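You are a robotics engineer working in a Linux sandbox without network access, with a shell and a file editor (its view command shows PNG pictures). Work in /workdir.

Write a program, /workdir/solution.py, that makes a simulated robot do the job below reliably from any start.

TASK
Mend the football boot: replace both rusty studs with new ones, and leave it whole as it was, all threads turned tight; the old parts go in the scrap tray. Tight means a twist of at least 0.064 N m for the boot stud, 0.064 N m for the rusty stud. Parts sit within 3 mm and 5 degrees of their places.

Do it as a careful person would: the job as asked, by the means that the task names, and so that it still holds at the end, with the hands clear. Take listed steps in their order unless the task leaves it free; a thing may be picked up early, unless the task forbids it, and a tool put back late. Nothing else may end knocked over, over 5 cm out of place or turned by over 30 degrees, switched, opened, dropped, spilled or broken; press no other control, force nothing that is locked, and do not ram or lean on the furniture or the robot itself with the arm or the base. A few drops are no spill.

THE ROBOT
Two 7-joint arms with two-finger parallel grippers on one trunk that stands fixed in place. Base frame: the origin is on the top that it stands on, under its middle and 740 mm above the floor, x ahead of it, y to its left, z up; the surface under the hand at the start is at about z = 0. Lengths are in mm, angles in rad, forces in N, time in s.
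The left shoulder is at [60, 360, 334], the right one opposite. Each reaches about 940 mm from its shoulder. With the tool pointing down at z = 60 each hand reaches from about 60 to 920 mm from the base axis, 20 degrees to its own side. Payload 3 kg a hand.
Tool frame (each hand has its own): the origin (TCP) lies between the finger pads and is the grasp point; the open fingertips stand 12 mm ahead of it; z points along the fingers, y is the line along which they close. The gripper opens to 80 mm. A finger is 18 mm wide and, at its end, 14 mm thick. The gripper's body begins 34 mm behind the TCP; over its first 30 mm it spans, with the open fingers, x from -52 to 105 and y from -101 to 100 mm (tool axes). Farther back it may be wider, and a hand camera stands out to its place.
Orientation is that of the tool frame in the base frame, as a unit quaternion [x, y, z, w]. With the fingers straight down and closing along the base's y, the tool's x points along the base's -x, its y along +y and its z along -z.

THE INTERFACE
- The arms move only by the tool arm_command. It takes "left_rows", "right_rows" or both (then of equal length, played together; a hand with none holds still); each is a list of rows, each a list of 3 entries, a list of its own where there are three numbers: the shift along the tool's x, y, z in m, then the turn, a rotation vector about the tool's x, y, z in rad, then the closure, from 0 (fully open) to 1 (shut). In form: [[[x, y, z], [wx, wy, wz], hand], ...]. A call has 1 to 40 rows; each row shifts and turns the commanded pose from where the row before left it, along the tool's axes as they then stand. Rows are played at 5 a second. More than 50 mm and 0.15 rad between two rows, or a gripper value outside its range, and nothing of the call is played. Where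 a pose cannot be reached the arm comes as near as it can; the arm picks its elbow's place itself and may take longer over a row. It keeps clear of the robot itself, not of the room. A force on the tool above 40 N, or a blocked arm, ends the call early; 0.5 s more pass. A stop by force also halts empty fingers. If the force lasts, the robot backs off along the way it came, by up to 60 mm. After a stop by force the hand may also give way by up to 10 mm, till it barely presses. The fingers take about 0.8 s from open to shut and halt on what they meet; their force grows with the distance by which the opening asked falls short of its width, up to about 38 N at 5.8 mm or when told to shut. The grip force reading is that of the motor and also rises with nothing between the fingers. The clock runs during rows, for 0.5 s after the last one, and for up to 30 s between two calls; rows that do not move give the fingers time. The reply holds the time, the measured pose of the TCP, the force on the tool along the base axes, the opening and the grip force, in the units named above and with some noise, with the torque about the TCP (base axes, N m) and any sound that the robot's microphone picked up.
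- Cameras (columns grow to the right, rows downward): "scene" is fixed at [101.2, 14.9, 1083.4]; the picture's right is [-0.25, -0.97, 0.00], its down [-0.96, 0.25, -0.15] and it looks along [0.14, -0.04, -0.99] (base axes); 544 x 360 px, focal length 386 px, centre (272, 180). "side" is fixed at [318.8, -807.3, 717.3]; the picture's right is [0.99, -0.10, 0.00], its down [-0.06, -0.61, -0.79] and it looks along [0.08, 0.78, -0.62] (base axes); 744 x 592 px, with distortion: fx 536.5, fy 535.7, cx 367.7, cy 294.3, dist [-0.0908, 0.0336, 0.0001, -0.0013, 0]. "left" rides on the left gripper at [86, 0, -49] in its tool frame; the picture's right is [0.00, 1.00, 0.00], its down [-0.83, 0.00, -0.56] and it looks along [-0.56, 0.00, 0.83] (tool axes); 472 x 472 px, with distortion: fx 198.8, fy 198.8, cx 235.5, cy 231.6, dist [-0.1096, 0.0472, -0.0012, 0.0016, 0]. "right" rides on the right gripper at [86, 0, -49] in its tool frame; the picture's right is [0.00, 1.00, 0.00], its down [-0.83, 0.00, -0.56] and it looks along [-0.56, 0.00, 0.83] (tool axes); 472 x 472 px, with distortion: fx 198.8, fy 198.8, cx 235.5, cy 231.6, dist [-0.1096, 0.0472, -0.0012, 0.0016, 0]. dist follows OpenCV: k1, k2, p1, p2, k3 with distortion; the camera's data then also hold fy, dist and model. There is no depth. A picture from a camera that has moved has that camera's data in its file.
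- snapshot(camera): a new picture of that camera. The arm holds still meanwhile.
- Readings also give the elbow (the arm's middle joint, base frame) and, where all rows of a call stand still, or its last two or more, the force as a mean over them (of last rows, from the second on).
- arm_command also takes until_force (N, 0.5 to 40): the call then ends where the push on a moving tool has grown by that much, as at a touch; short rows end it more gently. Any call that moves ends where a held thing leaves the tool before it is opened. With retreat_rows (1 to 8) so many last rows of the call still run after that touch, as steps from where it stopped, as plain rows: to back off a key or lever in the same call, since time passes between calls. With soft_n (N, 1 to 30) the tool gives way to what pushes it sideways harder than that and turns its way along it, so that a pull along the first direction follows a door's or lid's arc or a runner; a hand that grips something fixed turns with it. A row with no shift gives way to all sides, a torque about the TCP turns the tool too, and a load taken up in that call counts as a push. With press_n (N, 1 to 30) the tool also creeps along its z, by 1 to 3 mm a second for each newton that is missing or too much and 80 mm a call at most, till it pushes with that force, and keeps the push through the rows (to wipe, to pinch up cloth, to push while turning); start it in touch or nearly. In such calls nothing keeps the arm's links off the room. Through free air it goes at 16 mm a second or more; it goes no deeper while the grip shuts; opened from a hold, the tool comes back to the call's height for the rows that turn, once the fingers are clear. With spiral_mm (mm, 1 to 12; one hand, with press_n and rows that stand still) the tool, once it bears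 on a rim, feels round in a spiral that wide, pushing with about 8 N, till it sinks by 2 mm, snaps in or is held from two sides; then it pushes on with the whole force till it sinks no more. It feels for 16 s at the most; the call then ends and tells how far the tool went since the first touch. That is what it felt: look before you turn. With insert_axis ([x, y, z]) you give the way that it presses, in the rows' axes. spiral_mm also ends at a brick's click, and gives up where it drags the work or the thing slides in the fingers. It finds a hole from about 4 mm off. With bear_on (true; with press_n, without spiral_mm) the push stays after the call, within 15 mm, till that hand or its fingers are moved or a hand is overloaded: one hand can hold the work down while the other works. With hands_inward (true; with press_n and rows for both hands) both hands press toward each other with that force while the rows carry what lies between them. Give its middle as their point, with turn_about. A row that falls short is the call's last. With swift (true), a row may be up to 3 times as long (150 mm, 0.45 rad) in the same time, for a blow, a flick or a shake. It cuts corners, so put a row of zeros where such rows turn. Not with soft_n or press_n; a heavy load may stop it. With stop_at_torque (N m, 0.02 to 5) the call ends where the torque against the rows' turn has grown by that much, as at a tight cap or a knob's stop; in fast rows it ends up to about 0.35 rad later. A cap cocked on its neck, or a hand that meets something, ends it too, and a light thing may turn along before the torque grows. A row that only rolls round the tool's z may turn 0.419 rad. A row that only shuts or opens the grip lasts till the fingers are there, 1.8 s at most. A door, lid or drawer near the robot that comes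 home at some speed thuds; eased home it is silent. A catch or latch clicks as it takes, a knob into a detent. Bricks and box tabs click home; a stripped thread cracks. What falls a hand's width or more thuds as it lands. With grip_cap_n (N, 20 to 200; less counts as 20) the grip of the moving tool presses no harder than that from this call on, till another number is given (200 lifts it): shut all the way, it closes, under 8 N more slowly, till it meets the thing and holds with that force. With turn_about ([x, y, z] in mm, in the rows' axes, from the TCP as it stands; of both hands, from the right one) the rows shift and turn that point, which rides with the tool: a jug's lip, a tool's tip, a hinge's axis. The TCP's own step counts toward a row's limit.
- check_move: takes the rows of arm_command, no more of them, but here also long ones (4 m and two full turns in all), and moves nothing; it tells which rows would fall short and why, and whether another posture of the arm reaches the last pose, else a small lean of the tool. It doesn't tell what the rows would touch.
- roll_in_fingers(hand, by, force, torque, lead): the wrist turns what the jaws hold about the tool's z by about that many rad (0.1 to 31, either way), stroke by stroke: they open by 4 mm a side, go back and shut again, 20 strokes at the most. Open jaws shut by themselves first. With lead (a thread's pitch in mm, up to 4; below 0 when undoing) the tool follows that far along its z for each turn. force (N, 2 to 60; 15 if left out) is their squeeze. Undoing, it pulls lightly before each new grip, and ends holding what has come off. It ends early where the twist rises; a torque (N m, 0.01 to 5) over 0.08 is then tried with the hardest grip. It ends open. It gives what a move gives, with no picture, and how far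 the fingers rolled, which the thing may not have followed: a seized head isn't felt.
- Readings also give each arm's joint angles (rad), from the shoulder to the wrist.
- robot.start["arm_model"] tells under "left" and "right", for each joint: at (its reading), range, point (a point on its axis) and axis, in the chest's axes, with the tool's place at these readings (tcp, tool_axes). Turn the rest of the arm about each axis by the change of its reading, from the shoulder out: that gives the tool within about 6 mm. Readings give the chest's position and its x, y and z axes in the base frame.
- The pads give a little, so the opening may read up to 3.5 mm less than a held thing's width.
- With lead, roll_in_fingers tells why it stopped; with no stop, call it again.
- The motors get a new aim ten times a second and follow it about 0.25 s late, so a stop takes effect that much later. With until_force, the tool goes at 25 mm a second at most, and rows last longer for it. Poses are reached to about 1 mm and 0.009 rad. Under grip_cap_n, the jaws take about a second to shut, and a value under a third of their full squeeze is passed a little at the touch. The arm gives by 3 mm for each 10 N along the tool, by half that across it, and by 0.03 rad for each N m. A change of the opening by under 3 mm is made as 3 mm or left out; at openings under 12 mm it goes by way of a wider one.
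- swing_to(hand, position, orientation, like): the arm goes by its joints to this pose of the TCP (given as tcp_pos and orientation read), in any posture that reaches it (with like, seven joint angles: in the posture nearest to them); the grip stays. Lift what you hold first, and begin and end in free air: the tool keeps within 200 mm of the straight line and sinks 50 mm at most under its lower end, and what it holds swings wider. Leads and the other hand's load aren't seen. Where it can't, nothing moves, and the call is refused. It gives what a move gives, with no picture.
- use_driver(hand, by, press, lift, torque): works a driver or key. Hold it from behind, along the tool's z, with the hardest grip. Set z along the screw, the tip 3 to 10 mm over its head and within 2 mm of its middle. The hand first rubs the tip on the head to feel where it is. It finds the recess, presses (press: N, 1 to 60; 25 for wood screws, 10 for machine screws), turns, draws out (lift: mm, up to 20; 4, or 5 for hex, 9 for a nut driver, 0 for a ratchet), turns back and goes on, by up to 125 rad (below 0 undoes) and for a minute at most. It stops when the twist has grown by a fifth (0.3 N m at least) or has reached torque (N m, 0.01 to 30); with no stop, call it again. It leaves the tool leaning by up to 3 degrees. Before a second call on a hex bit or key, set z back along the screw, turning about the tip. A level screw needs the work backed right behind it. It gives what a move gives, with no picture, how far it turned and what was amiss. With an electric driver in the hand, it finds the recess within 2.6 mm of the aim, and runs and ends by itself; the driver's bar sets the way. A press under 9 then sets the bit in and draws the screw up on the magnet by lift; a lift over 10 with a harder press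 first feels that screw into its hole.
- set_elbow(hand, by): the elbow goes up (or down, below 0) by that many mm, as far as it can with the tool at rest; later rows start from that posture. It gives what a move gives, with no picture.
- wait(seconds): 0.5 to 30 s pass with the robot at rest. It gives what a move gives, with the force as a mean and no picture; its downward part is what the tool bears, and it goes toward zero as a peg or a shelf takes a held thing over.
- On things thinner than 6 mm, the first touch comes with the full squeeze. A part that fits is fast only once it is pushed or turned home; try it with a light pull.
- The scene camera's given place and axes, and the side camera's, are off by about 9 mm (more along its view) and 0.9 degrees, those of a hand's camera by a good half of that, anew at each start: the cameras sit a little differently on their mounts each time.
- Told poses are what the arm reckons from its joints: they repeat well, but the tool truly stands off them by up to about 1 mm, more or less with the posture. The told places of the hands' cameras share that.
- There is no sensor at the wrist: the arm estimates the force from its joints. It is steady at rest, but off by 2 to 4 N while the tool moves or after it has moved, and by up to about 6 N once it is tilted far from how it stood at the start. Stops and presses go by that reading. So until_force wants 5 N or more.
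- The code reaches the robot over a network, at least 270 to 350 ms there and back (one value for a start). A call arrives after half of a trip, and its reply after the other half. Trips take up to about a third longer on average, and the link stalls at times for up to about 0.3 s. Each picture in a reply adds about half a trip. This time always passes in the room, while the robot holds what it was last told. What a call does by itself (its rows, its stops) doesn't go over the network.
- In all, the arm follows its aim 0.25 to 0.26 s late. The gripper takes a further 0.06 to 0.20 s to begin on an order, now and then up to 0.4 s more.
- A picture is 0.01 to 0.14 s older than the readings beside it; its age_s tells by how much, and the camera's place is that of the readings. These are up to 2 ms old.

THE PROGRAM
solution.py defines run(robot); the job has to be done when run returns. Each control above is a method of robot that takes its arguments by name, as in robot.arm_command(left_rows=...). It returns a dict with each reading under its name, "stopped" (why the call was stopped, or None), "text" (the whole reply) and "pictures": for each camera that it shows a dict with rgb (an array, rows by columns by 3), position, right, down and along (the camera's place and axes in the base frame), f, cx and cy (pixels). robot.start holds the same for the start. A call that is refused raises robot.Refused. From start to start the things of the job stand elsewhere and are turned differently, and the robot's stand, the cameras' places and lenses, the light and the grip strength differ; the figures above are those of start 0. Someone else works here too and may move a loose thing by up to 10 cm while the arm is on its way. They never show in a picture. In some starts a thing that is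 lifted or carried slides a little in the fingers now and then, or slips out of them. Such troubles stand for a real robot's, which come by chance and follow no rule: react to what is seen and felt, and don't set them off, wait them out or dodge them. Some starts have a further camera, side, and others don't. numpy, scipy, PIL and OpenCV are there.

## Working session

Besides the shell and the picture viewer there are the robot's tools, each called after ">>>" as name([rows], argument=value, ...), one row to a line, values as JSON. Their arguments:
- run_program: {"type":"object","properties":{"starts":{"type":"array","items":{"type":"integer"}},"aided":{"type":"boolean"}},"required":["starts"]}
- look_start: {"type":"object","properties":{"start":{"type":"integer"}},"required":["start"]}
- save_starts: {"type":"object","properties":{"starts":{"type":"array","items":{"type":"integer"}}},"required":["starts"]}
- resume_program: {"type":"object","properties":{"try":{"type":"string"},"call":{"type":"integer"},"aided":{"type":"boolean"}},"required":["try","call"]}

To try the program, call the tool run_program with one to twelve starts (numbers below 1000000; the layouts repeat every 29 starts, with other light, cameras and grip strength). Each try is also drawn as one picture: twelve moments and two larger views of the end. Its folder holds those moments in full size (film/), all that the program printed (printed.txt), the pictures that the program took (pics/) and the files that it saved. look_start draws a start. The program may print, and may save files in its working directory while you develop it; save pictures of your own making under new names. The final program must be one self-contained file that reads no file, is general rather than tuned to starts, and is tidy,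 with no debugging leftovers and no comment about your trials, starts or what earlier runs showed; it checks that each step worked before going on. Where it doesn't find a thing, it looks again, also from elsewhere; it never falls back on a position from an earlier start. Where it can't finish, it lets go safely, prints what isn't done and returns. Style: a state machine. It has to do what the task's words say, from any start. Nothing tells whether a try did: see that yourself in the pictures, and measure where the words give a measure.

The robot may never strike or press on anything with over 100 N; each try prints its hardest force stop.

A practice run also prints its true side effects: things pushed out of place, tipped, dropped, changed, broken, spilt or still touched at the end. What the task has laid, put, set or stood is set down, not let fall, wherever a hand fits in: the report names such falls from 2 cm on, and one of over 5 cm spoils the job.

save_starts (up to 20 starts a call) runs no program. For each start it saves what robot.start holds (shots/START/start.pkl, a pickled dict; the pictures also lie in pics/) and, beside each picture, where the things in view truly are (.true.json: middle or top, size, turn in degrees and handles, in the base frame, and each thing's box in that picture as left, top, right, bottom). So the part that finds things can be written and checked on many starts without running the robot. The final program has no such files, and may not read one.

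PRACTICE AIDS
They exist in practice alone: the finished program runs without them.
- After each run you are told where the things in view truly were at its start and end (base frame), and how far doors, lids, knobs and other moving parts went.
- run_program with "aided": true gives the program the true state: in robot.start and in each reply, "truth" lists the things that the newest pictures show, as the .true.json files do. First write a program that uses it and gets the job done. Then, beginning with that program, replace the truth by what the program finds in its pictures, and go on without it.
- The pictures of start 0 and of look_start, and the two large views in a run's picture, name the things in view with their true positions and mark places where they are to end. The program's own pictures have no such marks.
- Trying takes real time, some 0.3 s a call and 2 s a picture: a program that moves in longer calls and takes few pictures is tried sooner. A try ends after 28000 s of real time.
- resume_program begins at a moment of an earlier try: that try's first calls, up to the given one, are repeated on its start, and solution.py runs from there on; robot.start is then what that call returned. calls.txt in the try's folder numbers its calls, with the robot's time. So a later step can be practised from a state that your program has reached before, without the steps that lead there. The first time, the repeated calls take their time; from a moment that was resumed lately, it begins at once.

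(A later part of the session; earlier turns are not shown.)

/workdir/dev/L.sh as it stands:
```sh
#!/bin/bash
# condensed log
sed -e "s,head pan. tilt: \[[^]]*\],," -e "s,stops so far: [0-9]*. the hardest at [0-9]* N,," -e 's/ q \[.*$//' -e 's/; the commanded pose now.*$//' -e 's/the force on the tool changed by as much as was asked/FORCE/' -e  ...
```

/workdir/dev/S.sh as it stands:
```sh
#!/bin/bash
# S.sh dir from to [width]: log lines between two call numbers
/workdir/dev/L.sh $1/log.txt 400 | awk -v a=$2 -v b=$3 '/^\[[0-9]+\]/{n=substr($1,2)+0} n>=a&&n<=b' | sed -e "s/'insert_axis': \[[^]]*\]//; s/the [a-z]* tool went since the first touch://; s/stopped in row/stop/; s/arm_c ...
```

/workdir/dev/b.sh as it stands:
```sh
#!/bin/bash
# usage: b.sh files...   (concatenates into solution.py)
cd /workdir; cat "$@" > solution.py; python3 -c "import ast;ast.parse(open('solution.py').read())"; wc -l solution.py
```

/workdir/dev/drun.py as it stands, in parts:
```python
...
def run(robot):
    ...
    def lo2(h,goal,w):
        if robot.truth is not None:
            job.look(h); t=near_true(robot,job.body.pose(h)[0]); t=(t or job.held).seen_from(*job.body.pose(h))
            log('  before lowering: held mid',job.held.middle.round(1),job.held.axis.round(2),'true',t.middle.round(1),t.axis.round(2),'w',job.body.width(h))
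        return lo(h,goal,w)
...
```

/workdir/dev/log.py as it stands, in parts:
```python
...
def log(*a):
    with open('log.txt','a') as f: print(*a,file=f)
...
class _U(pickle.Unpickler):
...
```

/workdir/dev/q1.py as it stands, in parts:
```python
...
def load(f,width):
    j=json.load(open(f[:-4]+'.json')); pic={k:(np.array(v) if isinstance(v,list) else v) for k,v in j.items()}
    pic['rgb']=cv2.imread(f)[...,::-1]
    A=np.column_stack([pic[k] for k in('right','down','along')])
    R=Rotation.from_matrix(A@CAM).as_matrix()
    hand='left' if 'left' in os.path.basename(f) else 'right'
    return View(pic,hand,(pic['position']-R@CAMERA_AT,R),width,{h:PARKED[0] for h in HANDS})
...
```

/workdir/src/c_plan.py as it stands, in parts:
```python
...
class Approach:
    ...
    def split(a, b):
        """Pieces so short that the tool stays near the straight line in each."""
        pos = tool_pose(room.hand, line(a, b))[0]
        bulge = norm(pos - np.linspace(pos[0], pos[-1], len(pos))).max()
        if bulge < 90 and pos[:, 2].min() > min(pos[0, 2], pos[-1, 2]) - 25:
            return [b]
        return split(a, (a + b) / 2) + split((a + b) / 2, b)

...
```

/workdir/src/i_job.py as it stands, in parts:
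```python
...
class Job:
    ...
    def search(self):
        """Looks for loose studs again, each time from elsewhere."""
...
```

>>> run_program(starts=[129,150,102,113,107,119,122,95], aided=true)

```text
start 129: the program ran to its end; ended at 1680 s after 423 calls; force stops 0; side effects: none; picture: runs/054_start129/film.png
truly, at the start (base frame, mm): boot stud middle [266.0, 108.0, 150.0], turned -90.0 degrees; boot stud middle [239.0, -341.0, 8.0], turned 14.0 degrees; boot stud middle [276.0, -18.0, 150.0], turned -90.0 degrees; boot stud middle [215.0, -18.0, 150.0], turned -90.0 degrees; boot stud middle [141.0, -76.0, 8.0], turned -10.0 degrees; boot stud middle [216.0, -74.0, 150.0], turned -90.0 degrees; rusty stud middle [226.0, 108.0, 150.0], turned -90.0 degrees; rusty stud middle [276.0, -74.0, 150.0], turned -90.0 degrees; scrap top [262.0, 337.0, 4.0], turned -57.0 degrees; leaflet middle [599.0, 26.0, 133.0], turned -77.0 degrees; scrap tray middle [262.0, 337.0, 14.0], turned -57.0 degrees
truly, at the end (base frame, mm): boot stud middle [266.0, 108.0, 150.0], turned -90.0 degrees; boot stud middle [226.0, 108.0, 150.0], turned 14.0 degrees; boot stud middle [276.0, -18.0, 150.0], turned -90.0 degrees; boot stud middle [215.0, -18.0, 150.0], turned -90.0 degrees; boot stud middle [276.0, -74.0, 150.0], turned -91.0 degrees; boot stud middle [216.0, -74.0, 150.0], turned -90.0 degrees; rusty stud middle [252.0, 354.0, 17.0], turned -150.0 degrees; rusty stud middle [282.0, 309.0, 17.0], turned -60.0 degrees; scrap top [263.0, 338.0, 4.0], turned -57.0 degrees
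TROUBLE pick 254 the left hand has lost its stud
undone [] states 41

start 150: the program ran to its end; ended at 3086 s after 1169 calls; force stops 0; side effects: none; picture: runs/054_start150/film.png
truly, at the start (base frame, mm): boot stud middle [266.0, 108.0, 150.0], turned -90.0 degrees; boot stud middle [125.0, -35.0, 8.0], turned -9.0 degrees; boot stud middle [276.0, -18.0, 150.0], turned -90.0 degrees; boot stud middle [215.0, -18.0, 150.0], turned -90.0 degrees; boot stud middle [138.0, -112.0, 8.0], turned 34.0 degrees; boot stud middle [216.0, -74.0, 150.0], turned -90.0 degrees; rusty stud middle [226.0, 108.0, 150.0], turned -90.0 degrees; rusty stud middle [276.0, -74.0, 150.0], turned -90.0 degrees; scrap top [248.0, 274.0, 4.0], turned -76.0 degrees; leaflet middle [568.0, 136.0, 133.0], turned -104.0 degrees
truly, at the end (base frame, mm): boot stud middle [266.0, 108.0, 150.0], turned -90.0 degrees; boot stud middle [226.0, 108.0, 150.0], turned 75.0 degrees; boot stud middle [276.0, -18.0, 150.0], turned -90.0 degrees; boot stud middle [215.0, -18.0, 150.0], turned -90.0 degrees; boot stud middle [475.0, -280.0, 9.0], turned 120.0 degrees; boot stud middle [216.0, -74.0, 150.0], turned -90.0 degrees; rusty stud middle [562.0, -272.0, 12.0], turned -135.0 degrees; rusty stud middle [575.0, -293.0, 12.0], turned 7.0 degrees; scrap top [530.0, -316.0, 4.0], turned -150.0 degrees
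TROUBLE insert 142 the left hand has lost its stud
TROUBLE insert 220 the left hand has lost its stud
TROUBLE pick 293 the left hand has lost its stud
undone ['a seat of the boot has no stud'] states 82

start 102: the program ran to its end; ended at 1317 s after 275 calls; force stops 0; side effects: none; picture: runs/054_start102/film.png
truly, at the start (base frame, mm): boot stud middle [266.0, 208.0, 150.0], turned -90.0 degrees; boot stud middle [370.0, -264.0, 8.0], turned 34.0 degrees; boot stud middle [276.0, 82.0, 150.0], turned -90.0 degrees; boot stud middle [215.0, 82.0, 150.0], turned -90.0 degrees; boot stud middle [177.0, -94.0, 8.0], turned -152.0 degrees; boot stud middle [216.0, 26.0, 150.0], turned -90.0 degrees; rusty stud middle [226.0, 208.0, 150.0], turned -90.0 degrees; rusty stud middle [276.0, 26.0, 150.0], turned -90.0 degrees; scrap top [327.0, 338.0, 4.0], turned -95.0 degrees; leaflet middle [554.0, 46.0, 133.0], turned -81.0 degrees; scrap tray middle [327.0, 338.0, 14.0], turned -95.0 degrees
truly, at the end (base frame, mm): boot stud middle [266.0, 208.0, 150.0], turned -90.0 degrees; boot stud middle [226.0, 208.0, 150.0], turned -15.0 degrees; boot stud middle [276.0, 82.0, 150.0], turned -90.0 degrees; boot stud middle [215.0, 82.0, 150.0], turned -90.0 degrees; boot stud middle [276.0, 26.0, 150.0], turned -149.0 degrees; boot stud middle [216.0, 26.0, 150.0], turned -90.0 degrees; rusty stud middle [316.0, 319.0, 12.0], turned -17.0 degrees; rusty stud middle [328.0, 363.0, 17.0], turned -150.0 degrees; scrap top [329.0, 339.0, 4.0], turned -95.0 degrees
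undone [] states 27

start 113: the program ran to its end; ended at 1344 s after 283 calls; force stops 0; side effects: none; picture: runs/054_start113/film.png
truly, at the start (base frame, mm): boot stud middle [166.0, 58.0, 150.0], turned -90.0 degrees; boot stud middle [256.0, -207.0, 8.0], turned 34.0 degrees; boot stud middle [176.0, -68.0, 150.0], turned -90.0 degrees; boot stud middle [115.0, -68.0, 150.0], turned -90.0 degrees; boot stud middle [293.0, -323.0, 8.0], turned -164.0 degrees; boot stud middle [116.0, -124.0, 150.0], turned -90.0 degrees; rusty stud middle [126.0, 58.0, 150.0], turned -90.0 degrees; rusty stud middle [176.0, -124.0, 150.0], turned -90.0 degrees; scrap top [284.0, 259.0, 4.0], turned -85.0 degrees; leaflet middle [531.0, -68.0, 133.0], turned -81.0 degrees
truly, at the end (base frame, mm): boot stud middle [166.0, 58.0, 150.0], turned -90.0 degrees; boot stud middle [126.0, 58.0, 150.0], turned -106.0 degrees; boot stud middle [176.0, -68.0, 150.0], turned -90.0 degrees; boot stud middle [115.0, -68.0, 150.0], turned -90.0 degrees; boot stud middle [176.0, -124.0, 150.0], turned -77.0 degrees; boot stud middle [116.0, -124.0, 150.0], turned -90.0 degrees; rusty stud middle [282.0, 284.0, 17.0], turned 150.0 degrees; rusty stud middle [288.0, 228.0, 17.0], turned -90.0 degrees; scrap top [284.0, 259.0, 4.0], turned -85.0 degrees
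undone [] states 30

start 107: the program ran to its end; ended at 1368 s after 266 calls; force stops 0; side effects: none; picture: runs/054_start107/film.png
truly, at the start (base frame, mm): boot stud middle [266.0, 8.0, 150.0], turned -90.0 degrees; boot stud middle [385.0, -452.0, 8.0], turned 10.0 degrees; boot stud middle [276.0, -118.0, 150.0], turned -90.0 degrees; boot stud middle [215.0, -118.0, 150.0], turned -90.0 degrees; boot stud middle [371.0, -108.0, 8.0], turned -177.0 degrees; boot stud middle [216.0, -174.0, 150.0], turned -90.0 degrees; rusty stud middle [226.0, 8.0, 150.0], turned -90.0 degrees; rusty stud middle [276.0, -174.0, 150.0], turned -90.0 degrees; scrap top [162.0, 103.0, 4.0], turned 133.0 degrees; leaflet middle [556.0, -85.0, 133.0], turned -100.0 degrees
truly, at the end (base frame, mm): boot stud middle [266.0, 8.0, 150.0], turned -90.0 degrees; boot stud middle [226.0, 8.0, 150.0], turned -152.0 degrees; boot stud middle [276.0, -118.0, 150.0], turned -90.0 degrees; boot stud middle [215.0, -118.0, 150.0], turned -90.0 degrees; boot stud middle [276.0, -174.0, 150.0], turned -141.0 degrees; boot stud middle [216.0, -174.0, 150.0], turned -90.0 degrees; rusty stud middle [145.0, 120.0, 17.0], turned -150.0 degrees; rusty stud middle [164.0, 101.0, 17.0], turned 180.0 degrees; scrap top [162.0, 104.0, 4.0], turned 133.0 degrees
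undone [] states 27

start 119: the program ran to its end; ended at 1429 s after 331 calls; force stops 0; side effects: none; picture: runs/054_start119/film.png
truly, at the start (base frame, mm): boot stud middle [266.0, 8.0, 150.0], turned -90.0 degrees; boot stud middle [186.0, -232.0, 8.0], turned 66.0 degrees; boot stud middle [276.0, -118.0, 150.0], turned -90.0 degrees; boot stud middle [215.0, -118.0, 150.0], turned -90.0 degrees; boot stud middle [367.0, -163.0, 8.0], turned -52.0 degrees; boot stud middle [216.0, -174.0, 150.0], turned -90.0 degrees; rusty stud middle [226.0, 8.0, 150.0], turned -90.0 degrees; rusty stud middle [276.0, -174.0, 150.0], turned -90.0 degrees; scrap top [278.0, 187.0, 4.0], turned -57.0 degrees; leaflet middle [605.0, -228.0, 133.0], turned -108.0 degrees
truly, at the end (base frame, mm): boot stud middle [266.0, 8.0, 150.0], turned -90.0 degrees; boot stud middle [276.0, -174.0, 150.0], turned -16.0 degrees; boot stud middle [276.0, -118.0, 150.0], turned -90.0 degrees; boot stud middle [215.0, -118.0, 150.0], turned -90.0 degrees; boot stud middle [226.0, 8.0, 150.0], turned -63.0 degrees; boot stud middle [216.0, -174.0, 150.0], turned -90.0 degrees; rusty stud middle [268.0, 210.0, 17.0], turned -180.0 degrees; rusty stud middle [308.0, 146.0, 12.0], turned 134.0 degrees; scrap top [278.0, 188.0, 4.0], turned -57.0 degrees
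undone [] states 30

start 122: the program ran to its end; ended at 2443 s after 845 calls; force stops 0; side effects: none; picture: runs/054_start122/film.png
truly, at the start (base frame, mm): boot stud middle [216.0, 108.0, 150.0], turned -90.0 degrees; boot stud middle [247.0, 81.0, 20.0], turned 53.0 degrees; boot stud middle [226.0, -18.0, 150.0], turned -90.0 degrees; boot stud middle [165.0, -18.0, 150.0], turned -90.0 degrees; boot stud middle [364.0, -266.0, 8.0], turned 151.0 degrees; boot stud middle [166.0, -74.0, 150.0], turned -90.0 degrees; rusty stud middle [176.0, 108.0, 150.0], turned -90.0 degrees; rusty stud middle [226.0, -74.0, 150.0], turned -90.0 degrees; scrap top [350.0, 258.0, 4.0], turned -89.0 degrees; leaflet middle [528.0, 91.0, 133.0], turned -93.0 degrees
truly, at the end (base frame, mm): boot stud middle [216.0, 108.0, 150.0], turned -90.0 degrees; boot stud middle [465.0, -873.0, 8.0], turned 123.0 degrees; boot stud middle [226.0, -18.0, 150.0], turned -90.0 degrees; boot stud middle [165.0, -18.0, 150.0], turned -90.0 degrees; boot stud middle [176.0, 108.0, 150.0], turned 63.0 degrees; boot stud middle [166.0, -74.0, 150.0], turned -90.0 degrees; rusty stud middle [354.0, 280.0, 17.0], turned 150.0 degrees; rusty stud middle [366.0, 258.0, 12.0], turned -82.0 degrees; scrap top [351.0, 259.0, 4.0], turned -89.0 degrees
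TROUBLE set_down 133 the left hand has lost its stud
TROUBLE set_down 206 the right hand has lost its stud
undone ['a seat of the boot has no stud'] states 60

start 95: the program ran to its end; ended at 1259 s after 258 calls; force stops 0; side effects: none; picture: runs/054_start95/film.png
truly, at the start (base frame, mm): boot stud middle [266.0, 8.0, 150.0], turned -90.0 degrees; boot stud middle [387.0, -247.0, 8.0], turned -98.0 degrees; boot stud middle [276.0, -118.0, 150.0], turned -90.0 degrees; boot stud middle [215.0, -118.0, 150.0], turned -90.0 degrees; boot stud middle [119.0, -114.0, 8.0], turned 96.0 degrees; boot stud middle [216.0, -174.0, 150.0], turned -90.0 degrees; rusty stud middle [226.0, 8.0, 150.0], turned -90.0 degrees; rusty stud middle [276.0, -174.0, 150.0], turned -90.0 degrees; scrap top [430.0, 169.0, 4.0], turned -87.0 degrees; leaflet middle [692.0, -76.0, 133.0], turned -88.0 degrees; scrap tray middle [430.0, 169.0, 14.0], turned -87.0 degrees
truly, at the end (base frame, mm): boot stud middle [266.0, 8.0, 150.0], turned -90.0 degrees; boot stud middle [226.0, 8.0, 150.0], turned -92.0 degrees; boot stud middle [276.0, -118.0, 150.0], turned -90.0 degrees; boot stud middle [215.0, -118.0, 150.0], turned -90.0 degrees; boot stud middle [276.0, -174.0, 150.0], turned -41.0 degrees; boot stud middle [216.0, -174.0, 150.0], turned -90.0 degrees; rusty stud middle [428.0, 194.0, 17.0], turned 150.0 degrees; rusty stud middle [434.0, 137.0, 17.0], turned -90.0 degrees; scrap top [430.0, 168.0, 4.0], turned -87.0 degrees
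undone [] states 25
```

```bash
cd /workdir; dev/b.sh src/*.py; sed -i "s|glob.glob('runs/04\[4-7\]_\*/log.txt')+glob.glob('runs/053_\*/log.txt')|glob.glob(__import__('sys').argv[1]+'_*/log.txt')|; s/\[:22\]/[:6]/" tmp/c1.py; python3 tmp/c1.py runs/054 | cut -c1-220; grep -c REFUSED runs/054_*/log.txt | paste -s; grep -h "swing" runs/054_*/log.txt | grep -i "stopped\|heard" | sed 's/ q \[.*//' | cut -c1-170
```

```text
1878 solution.py
discard 16 len [199. 344. 395. 422. 443.] maxz [206. 210. 215. 219. 247.] maxx [263. 312. 353. 406. 432.] swings [4. 4. 4. 4. 4.]
insert 24 len [190. 326. 443. 573. 642.] maxz [207. 213. 219. 220. 292.] maxx [276. 385. 470. 486. 555.] swings [3. 4. 4. 4. 4.]
set_down 18 len [ 100.  382.  679. 1016. 1111.] maxz [ 77. 128. 232. 344. 542.] maxx [397. 480. 520. 580. 662.] swings [3. 4. 4. 4. 4.]
054_start150 set_down dq0.1 [170. -20. 175.] [404.   5. 345.] [ 596. -178.  542.] [ 479. -275.  100.] [ 480. -280.   77.]
054_start113 set_down dq0.1 [ 320. -322.   72.] [523. -33. 318.] [662. 136. 342.] [636. 340. 154.] [560. 360.  76.]
054_start113 set_down dq0.0 [ 339. -254.   67.] [573. -14. 347.] [516. 297. 309.] [455. 353. 116.] [440. 360.  78.]
054_start95 set_down dq0.2 [ 102. -114.  130.] [129. -75. 169.] [155. -45. 200.] [539.  67. 210.] [441. 360.  77.]
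054_start129 set_down dq0.1 [ 151. -121.  168.] [328. -56. 231.] [373. 170. 155.] [387. 307. 113.] [400. 400.  79.]
054_start119 set_down dq0.0 [ 173. -243.  162.] [ 441. -115.  232.] [461.   2. 169.] [477. 116. 109.] [479. 200.  70.]
8 runs
runs/054_start102/log.txt:0	runs/054_start107/log.txt:0	runs/054_start113/log.txt:0	runs/054_start119/log.txt:0	runs/054_start122/log.txt:0	runs/054_start129/log.txt:4	runs/054_start150/log.txt:6	runs/054_start95/log.txt:0
[206] t864 swing r   -> [473.6, -300.7, 163.3] w 0.0 F [-0.9, 0.9, -1.4] dq 0.04 heard: thud stopped (right hand): the held thing left the tool; the commanded pose is now
[142] t697 swing l   -> [451.7, -244.1, 101.6] w 0.0 F [0.5, 0.1, -0.7] dq 0.04 heard: thud stopped (left hand): the held thing left the tool; the commanded pose is now t
```

```bash
cd /workdir; grep -n "^##\|TROUBLE" runs/054_start150/log.txt | grep -v choose | awk '{printf "%s:%s ", ($2=="TROUBLE"||$1~/TROUBLE/)?"T":$2,$4}' | cut -c1-1200; echo; python3 - <<'EOF'
import pickle,glob
last=None
for f in sorted(glob.glob('/workdir/runs/054_start150/s*.pkl'),key=lambda f:int(f.split('/s')[-1][:-4])):
    d=pickle.load(open(f,'rb'))
    T=[t['centre'] if 'centre' in t else t.get('top') for t in d['truth'] if 'scrap' in t['name']]
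    if T and (last is None or abs(T[0][0]-last[0])+abs(T[0][1]-last[1])>8): print(f[-9:],T[0]); last=T[0]
EOF
```

```text
survey:0 unscrew:16 discard:38 unscrew:52 discard:72 pick:86 set_down:109 pick:121 insert:141 T:hand recover:142 look_over_sole:143 pick:158 set_down:188 pick:198 insert:214 T:hand recover:220 look_over_sole:222 pick:237 set_down:266 pick:278 T:hand recover:293 look_over_sole:295 pick:310 search:317 look_over_sole:332 pick:344 pick:375 set_down:387 pick:396 set_down:412 pick:424 insert:442 unscrew:458 insert:472 tighten:485 pick:504 pick:522 set_down:535 pick:552 search:590 look_over_sole:609 pick:627 search:658 look_over_sole:705 pick:719 search:761 look_over_sole:804 pick:821 search:878 look_over_sole:925 pick:939 search:969 look_over_sole:1012 pick:1026 search:1073 look_over_sole:1120 pick:1134 give_up:1167 

/s003.pkl [248.0, 274.0, 4.0]
/s535.pkl [239.0, 294.0, 105.0]
/s546.pkl [530.0, -317.0, 31.0]
```

View /workdir/runs/054_start150/film.png

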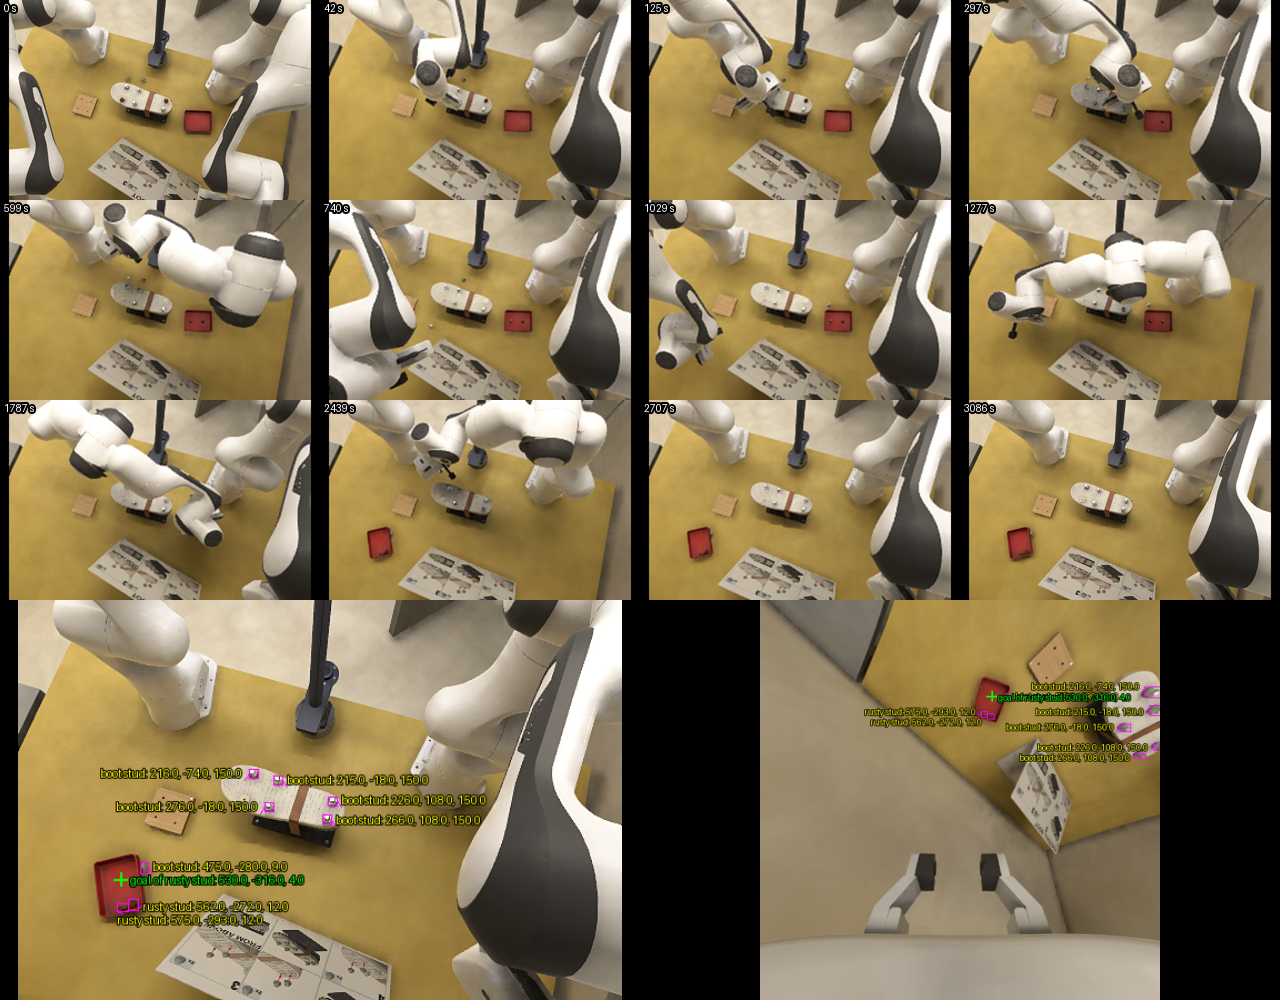

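```bash
cd /workdir; dev/S.sh runs/054_start150 504 536 170 | grep -v "swing\|snap" | cut -c1-170; echo; grep "scrap \[" runs/054_start122/log.txt | cut -c1-250; cat > tmp/b1.py <<'EOF'
exec(''.join(open(f).read() for f in sorted(__import__('glob').glob('/workdir/src/[a-y]_*.py')))+open('/workdir/dev/log.py').read())
import glob
for d in sorted(glob.glob('runs/054_*')+glob.glob('runs/047_*')):
    a,b,_=_U(open(sorted(glob.glob(d+'/j*.pkl'))[1],'rb')).load(); W=a['surroundings']
    print(d[5:],'front %.0f back %.0f left %.0f right %.0f'%(W[0].centre[0]-W[0].half[0],W[1].centre[0]+W[1].half[0],W[2].centre[1]-W[2].half[1],W[3].centre[1]+W[3].half[1]))
EOF
python3 tmp/b1.py | paste - -
```

```text
[504] t1740 r 9 u15 -> [225.9, 107.8, 210.5] w 26.2 F [-1.8, -1.1, 2.0] 
  seat good [225.8 108.2 143.2] turned 39.0 boot [245.8   0.1   0. ] 90.0
## choose call 504 t1740
## pick call 504 t1740
[506] t1754 r 1  -> [225.9, 107.9, 210.3] w 78.0 F [-2.0, -1.1, 2.1] 
[510] t1765 r 20 u10 -> [204.2, 231.6, 38.5] w 78.0 F [-1.5, 0.9, 3.8] 
  near r #0/8 c6.7 [204. 232.  15.] y-48 t10 o78 n9
  fit 0.41 [178. 217.   8.] ax [ 0.7 -0.7  0. ]  err [-4.7  1.2  0. ] tool [-4.   2.7 -0.7] ang 15
[512] t1771 r 21 u15 -> [213.5, 226.3, 104.7] w 78.0 F [-1.2, -0.7, 2.5] 
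[517] t1776 r 1  -> [213.5, 226.3, 104.6] w 30.1 F [-1.3, -0.7, 2.5] 
[521] t1787 r 23 u10 -> [225.7, 240.9, 63.6] w 30.1 F [-1.1, -0.1, 3.8] 
  near r #0/3 c0.4 [226. 241.  63.] y-150 t30 o30 n7
  fit 0.85 [183. 215.   8.] ax [-0.5  0.9  0. ]  err [ 0.  -0.5  0. ] tool [ 0.2 -0.5  0.1] ang 1
## choose call 522 t1787
## pick call 522 t1787
[523] t1793 r 23 u15 -> [226.0, 240.3, 133.9] w 30.1 F [-0.9, -0.3, 2.6] 
[525] t1806 r 1  -> [225.6, 240.8, 134.0] w 77.8 F [-0.8, 2.3, 2.7] 
[529] t1818 r 26 u10 -> [203.9, 231.4, 38.1] w 77.8 F [-0.6, -0.4, 3.8] 
  near r #0/7 c6.7 [204. 232.  15.] y-48 t10 o78 n10
  fit 0.45 [178. 218.   8.] ax [ 0.7 -0.7  0. ]  err [-4.8  1.6  0. ] tool [-4.3  2.5 -0.8] ang 17
[531] t1822 r 15 u8 -> [203.8, 232.5, 17.9] w 77.8 F [-2.4, 0.9, 3.4]  stop 15: FORCE
[532] t1824 r 2 u8 -> [204.2, 232.5, 17.9] w 77.8 F [-2.0, -0.1, 2.5]  stop 2: FORCE
[533] t1830 r 1  -> [203.2, 232.4, 18.9] w 18.1 F [-0.7, 1.6, 4.0] 
[534] t1837 r 32 u15 -> [214.9, 236.7, 118.7] w 18.1 F [0.2, 0.5, 1.7] 
  held mid [-3.   0.  10.5] [-0.96 -0.21 -0.18] true [1.9 1.6 9.2] [-0.98 -0.02 -0.21] w 18.1
## set_down call 535 t1837

  scrap [array([354., 253.,   0.]), array([354., 280.,   0.])] spots {True: [[406.0, 285.0, 8.0]], False: [[360.0, -351.0, 8.0], [250.0, 118.0, 20.0], [236.0, -59.0, 8.0], [243.0, -224.0, 24.0]]}
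  scrap [array([354., 253.,   0.]), array([354., 280.,   0.])] spots {True: [[297.0, 279.0, 8.0], [319.0, -214.0, 24.0]], False: [[252.0, 117.0, 20.0], [236.0, -59.0, 8.0], [317.0, -320.0, 8.0], [243.0, -224.0, 24.0]]}
  scrap [array([354., 253.,   0.]), array([354., 280.,   0.])] spots {True: [[405.0, 237.0, 8.0]], False: [[324.0, -313.0, 24.0], [249.0, -246.0, 24.0], [241.0, -226.0, 24.0], [249.0, 126.0, 20.0], [236.0, -58.0, 8.0]]}
  scrap [array([354., 253.,   0.]), array([354., 280.,   0.])] spots {True: [[405.0, 242.0, 8.0], [405.0, 297.0, 8.0], [297.0, 300.0, 8.0]], False: [[236.0, -58.0, 8.0], [243.0, -224.0, 24.0]]}
  scrap [array([354., 253.,   0.]), array([354., 280.,   0.])] spots {True: [], False: [[324.0, -313.0, 24.0], [251.0, 124.0, 20.0], [237.0, -58.0, 8.0], [245.0, -40.0, 20.0]]}
  scrap [array([354., 253.,   0.]), array([354., 280.,   0.])] spots {True: [[405.0, 219.0, 8.0], [406.0, 267.0, 8.0], [406.0, 296.0, 8.0], [266.0, -212.0, 24.0], [303.0, -214.0, 24.0]], False: [[252.0, 117.0, 20.0], [236.0, -58.0, 8.0], [250.0, -247
  scrap [array([354., 253.,   0.]), array([354., 280.,   0.])] spots {True: [[405.0, 297.0, 8.0], [405.0, 240.0, 8.0]], False: [[132.0, -699.0, 8.0], [138.0, 26.0, 8.0], [324.0, -313.0, 24.0], [241.0, -226.0, 24.0], [249.0, 124.0, 20.0]]}
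047_start101 front 771 back -330 left 654 right -753	047_start102 front 786 back -330 left 774 right -606
047_start104 front 801 back -330 left 747 right -651	047_start107 front 762 back -330 left 597 right -774
047_start109 front 807 back -330 left 699 right -702	047_start110 front 762 back -330 left 789 right -600
047_start111 front 807 back -330 left 639 right -747	047_start113 front 744 back -330 left 648 right -744
047_start114 front 801 back -330 left 792 right -600	047_start95 front 789 back -330 left 597 right -789
047_start97 front 807 back -330 left 693 right -696	047_start98 front 807 back -330 left 699 right -705
054_start102 front 795 back -330 left 777 right -606	054_start107 front 762 back -330 left 594 right -768
054_start113 front 744 back -330 left 648 right -747	054_start119 front 807 back -330 left 594 right -780
054_start122 front 789 back -330 left 690 right -702	054_start129 front 798 back -330 left 690 right -711
054_start150 front 780 back -330 left 696 right -705	054_start95 front 792 back -330 left 597 right -792
```

View /workdir/runs/054_start122/film.png

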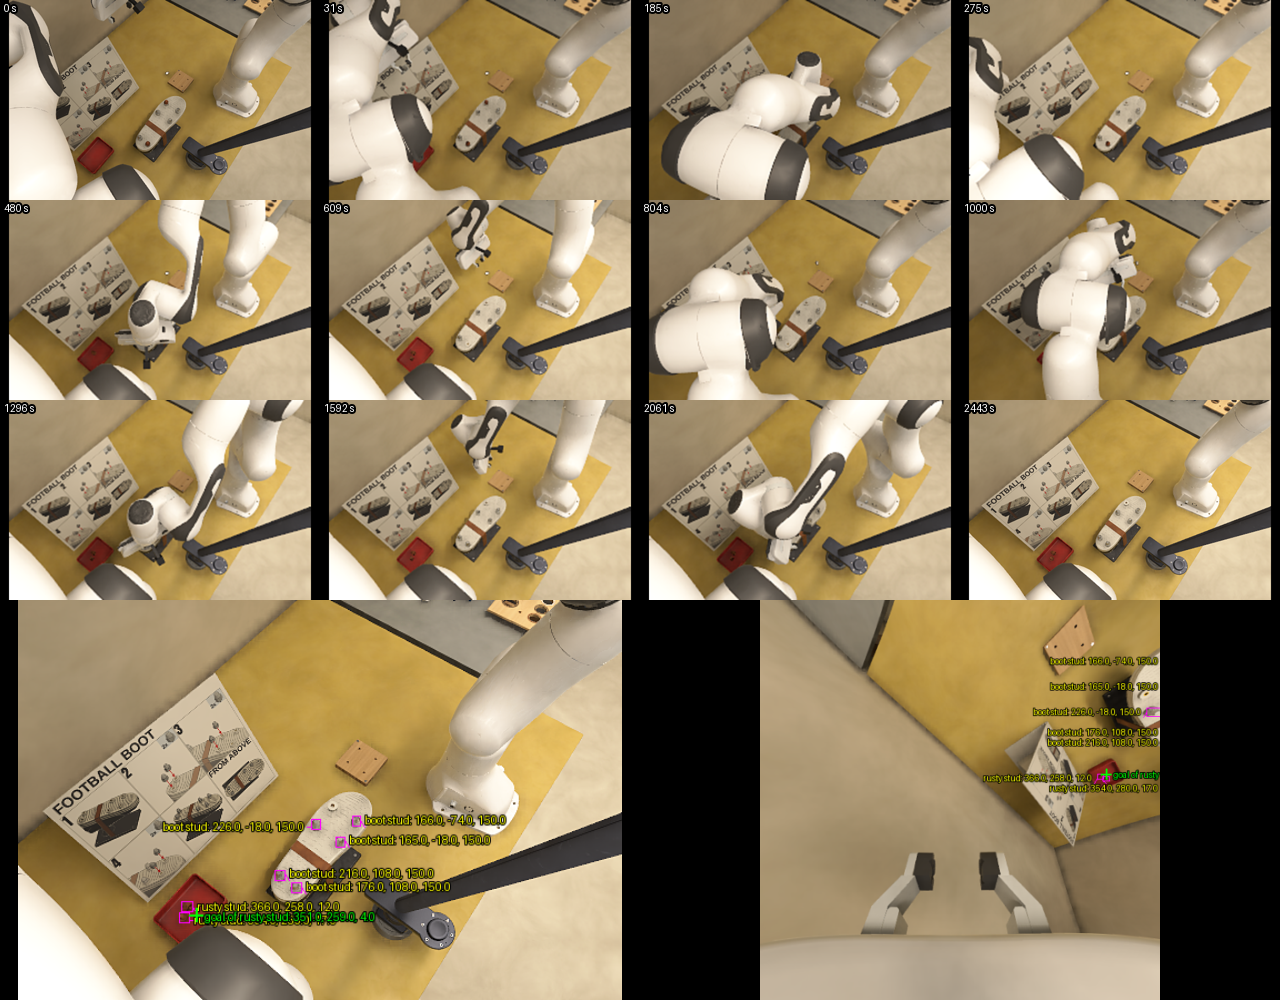

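```bash
cd /workdir; cat > tmp/c4.py <<'EOF'
import re,glob,collections
C=collections.Counter(); per=collections.OrderedDict()
for f in sorted(glob.glob('runs/03[4-9]_*/log.txt')+glob.glob('runs/04[0-7]_*/log.txt')+glob.glob('runs/05[34]_*/log.txt')):
    prev=None;state=None;seq=[];w=None
    for l in open(f):
        if l.startswith('##'):
            s=l.split()[1]
            if s in('insert','set_down','discard'):
                kind='T' if prev=='unscrew' else 'F' if s=='insert' else 'f'
                seq.append(kind+('%.0f'%w if w else ''))
            prev=s
        m=re.search(r' w ([\d.]+) F',l)
        if m and l.startswith('['): 
            if float(m[1])<25: w=float(m[1])
        if l.startswith('TROUBLE') and ('lost' in l):
            if prev in('insert','set_down','discard') and seq: seq[-1]+='!'
            else: seq.append(prev[0]+'!')
    if any('!' in s for s in seq): print(f[5:17],' '.join(seq))
    per[f]=seq
n=[s for s in per.values() if len(s)>=5]; print(len(n),'whole runs;',sum(any('!' in x for x in s) for s in n),'with a loss')
for k in 'TFf': print(k,sum(x[0]==k for s in per.values() for x in s),sum(x[0]==k and '!' in x for s in per.values() for x in s))
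EOF
python3 tmp/c4.py; for r in 054_start150 054_start122 054_start129; do grep "before lowering\|  held mid\|TROUBLE" runs/$r/log.txt | sed 's/before lowering: held mid/LOW/; s/held mid/UP /' | cut -c1-120; echo; done | head -60
```

```text
034_start58/ T15! f17 T15 F17 r! F17 f17 F17 f15 F17 f15 F17 f17 F17
035_start62/ T15 T15 F17 f15 F17 f17 F17 f15 F17 T15 f17 F17 f15 p! f17 F17
035_start67/ T15 T15 f18 F17 f15! f24 F17 T15 f17 F17 f15! F17! p! f24 F17!
035_start71/ T15 T15 f24 F17 f17 F17 f15! f18 f18 f18 f18 f18
035_start74/ u! T15
036_start60/ T15 T15 f24 F17 T15 f24 F17! f15 F17
036_start63/ T15 T15 f24! f24 F17 T15 f24 F17!
036_start67/ T15 T15 f21 F17! f24 F17 T15 f17! f17 f21 F17
047_start98/ T15 T17 f17 F17 T15 p! F17
053_start129 T15 T15 f24 F17 T17 f17 F17! p! F17
054_start122 T15 T15 f17! f21! F17 T17
054_start129 T15 T15 f24 F17 T15 f17 p! f24 F17
054_start150 T15 T15 f24 F17! f18 F17! f21 p! f24 f15 F17 T15 f18
47 whole runs; 12 with a loss
T 152 1
F 109 8
f 125 7
  UP  [0.  0.  5.5] [ 0.  0. -1.] true [ 0.9 -0.1  4.1] [-0.08 -0.03 -1.  ] w 14.8
  LOW [0.  0.  5.5] [ 0.  0. -1.] true [ 1.1 -0.4  4.2] [-0.24  0.   -0.97] w 14.8
  UP  [0.  0.  5.5] [ 0.  0. -1.] true [0.1 0.6 4.1] [-0.  0. -1.] w 14.8
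  LOW [0.  0.  5.5] [ 0.  0. -1.] true [-0.1  0.4  4.8] [-0.25 -0.13 -0.96] w 14.8
  UP  [3. 0. 7.] [ 0.35 -0.94 -0.07] true [3.8 0.1 6.4] [ 0.39 -0.92 -0.08] w 23.7
  LOW [3. 0. 7.] [ 0.35 -0.94 -0.07] true [ 3.7 -0.1  6.4] [ 0.37 -0.93 -0.08] w 23.7
  UP  [-2.8  0.   7. ] [ 0.98 -0.   -0.2 ] true [-2.5  0.2  7.4] [ 0.98  0.01 -0.21] w 16.8
TROUBLE the left hand has lost its stud
  UP  [-2.4  0.   6.3] [-0.94  0.32 -0.1 ] true [-3.7  0.3  5.8] [ 0.92 -0.4  -0.04] w 18.3
  LOW [-2.4  0.   6.3] [-0.94  0.32 -0.1 ] true [-3.5  0.3  6. ] [ 0.89 -0.45 -0.1 ] w 18.3
  UP  [-2.5  0.   7.7] [ 0.98  0.   -0.21] true [-1.7  0.2  7.1] [-0.98 -0.01  0.21] w 16.8
TROUBLE the left hand has lost its stud
  UP  [0.5 0.  6. ] [ 0.49 -0.87  0.02] true [-1.9  0.5  5.3] [ 0.66 -0.75  0.03] w 21.1
  LOW [0.5 0.  6. ] [ 0.49 -0.87  0.02] true [-4.8 -0.3  5.3] [1.   0.09 0.02] w 16.9
TROUBLE the left hand has lost its stud
  UP  [-2.1  0.   5. ] [-0.34 -0.94 -0.01] true [-1.7  0.5  5. ] [0.65 0.7  0.31] w 23.6
  LOW [-2.1  0.   5. ] [-0.34 -0.94 -0.01] true [-1.4  0.2  4.7] [0.64 0.71 0.3 ] w 23.6
  UP  [-0.2  0.   6.9] [-0.03  0.    1.  ] true [-1.9  0.2  8.7] [-0.91  0.22  0.36] w 15.0
  LOW [-0.2  0.   6.9] [-0.03  0.    1.  ] true [-1.8 -0.1  8.7] [-0.51 -0.15 -0.85] w 15.0
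  UP  [-2.7  0.   6.8] [ 0.98 -0.   -0.2 ] true [-3.4  0.3  6.1] [-0.79  0.43  0.44] w 16.9
  LOW [-2.7  0.   6.8] [ 0.98 -0.   -0.2 ] true [-3.3  0.3  6.2] [ 0.91 -0.24 -0.34] w 16.9
  UP  [0.  0.  5.5] [ 0.  0. -1.] true [ 1.1 -0.1  5.6] [ 0.12 -0.   -0.99] w 14.8
  LOW [0.  0.  5.5] [ 0.  0. -1.] true [0.7 0.4 5.5] [-0.01 -0.   -1.  ] w 14.8
  UP  [-3.   0.  10.5] [-0.96 -0.21 -0.18] true [1.9 1.6 9.2] [-0.98 -0.02 -0.21] w 18.1
  LOW [-3.   0.  10.5] [-0.96 -0.21 -0.18] true [1.6 1.4 9.1] [-0.97  0.03 -0.22] w 18.1

  UP  [0.  0.  5.5] [ 0.  0. -1.] true [-0.7 -0.3  4.5] [-0.   -0.02 -1.  ] w 15.0
  LOW [0.  0.  5.5] [ 0.  0. -1.] true [-0.6 -0.6  5.1] [ 0.38 -0.39 -0.84] w 15.0
  UP  [0.  0.  5.5] [ 0.  0. -1.] true [ 0.1 -0.5  3.9] [-0.01 -0.01 -1.  ] w 15.0
  LOW [0.  0.  5.5] [ 0.  0. -1.] true [-0.1 -0.6  3.8] [-0.02 -0.01 -1.  ] w 15.0
  UP  [-2.6  0.   5.9] [-1.   -0.01 -0.08] true [-2.9  0.1  5.7] [1.   0.02 0.08] w 17.0
TROUBLE the left hand has lost its stud
  UP  [3.3 0.  8.9] [ 0.47  0.79 -0.39] true [ 0.4 -1.2 10.4] [ 0.45  0.83 -0.34] w 21.2
TROUBLE the right hand has lost its stud
  UP  [-2.4  0.   7.1] [ 0.98  0.   -0.2 ] true [-2.7 -0.5  6.7] [-0.88 -0.01  0.47] w 17.0
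  LOW [-2.4  0.   7.1] [ 0.98  0.   -0.2 ] true [-2.9  0.2  6.4] [ 0.88 -0.   -0.47] w 17.0
  UP  [0.  0.  5.5] [ 0.  0. -1.] true [ 0.6 -0.1  7.2] [ 0.16 -0.08 -0.98] w 17.0
  LOW [0.  0.  5.5] [ 0.  0. -1.] true [ 0.8 -0.2  6.5] [ 0.01 -0.01 -1.  ] w 15.0

  UP  [0.  0.  5.5] [ 0.  0. -1.] true [-0.4 -0.   4.9] [ 0.03  0.13 -0.99] w 15.1
  LOW [0.  0.  5.5] [ 0.  0. -1.] true [-0.7 -0.7  7.4] [-0.12  0.07 -0.99] w 15.1
  UP  [0.  0.  5.5] [ 0.  0. -1.] true [-0.2 -0.2  3.9] [-0.01 -0.01 -1.  ] w 15.1
  LOW [0.  0.  5.5] [ 0.  0. -1.] true [ 1.  -0.4  3.7] [-0.2  -0.2  -0.96] w 15.1
  UP  [1.6 0.  7.2] [ 0.04  1.   -0.01] true [ 2.5 -0.4  7. ] [ 0.04  1.   -0.02] w 24.2
  LOW [1.6 0.  7.2] [ 0.04  1.   -0.01] true [ 2.6 -0.   7. ] [ 0.05  1.   -0.01] w 24.2
  UP  [-2.2  0.   7.5] [ 0.98  0.   -0.21] true [0.  0.2 7.5] [ 0.98 -0.01 -0.21] w 17.0
  LOW [-2.2  0.   7.5] [ 0.98  0.   -0.21] true [-0.2  0.4  7.4] [ 0.98  0.   -0.2 ] w 17.0
  UP  [0.  0.  5.5] [ 0.  0. -1.] true [ 0.4 -0.2  4.4] [ 0.06  0.03 -1.  ] w 15.1
  LOW [0.  0.  5.5] [ 0.  0. -1.] true [0.3 0.1 3.9] [ 0.  0. -1.] w 15.1
  UP  [-5.3  0.   5.8] [-0.76  0.23 -0.6 ] true [-6.  -0.7  4.8] [-0.83 -0.02 -0.56] w 17.3
  LOW [-5.3  0.   5.8] [-0.76  0.23 -0.6 ] true [-5.9 -0.5  5.3] [-0.82  0.07 -0.57] w 15.1
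TROUBLE the left hand has lost its stud
  UP  [-1.3  0.   7.1] [-0.07 -0.    1.  ] true [-2.  -0.5 11.2] [-0.12  0.95  0.28] w 23.8
  LOW [-1.3  0.   7.1] [-0.07 -0.    1.  ] true [-1.8 -0.1 12. ] [-0.26  0.95  0.14] w 23.8
  UP  [-1.6  0.   7.1] [ 0.98 -0.   -0.2 ] true [-1.5 -0.4  7.6] [ 0.98  0.01 -0.21] w 17.0
  LOW [-1.6  0.   7.1] [ 0.98 -0.   -0.2 ] true [-1.9  0.   6.9] [ 0.98 -0.02 -0.19] w 17.0
```

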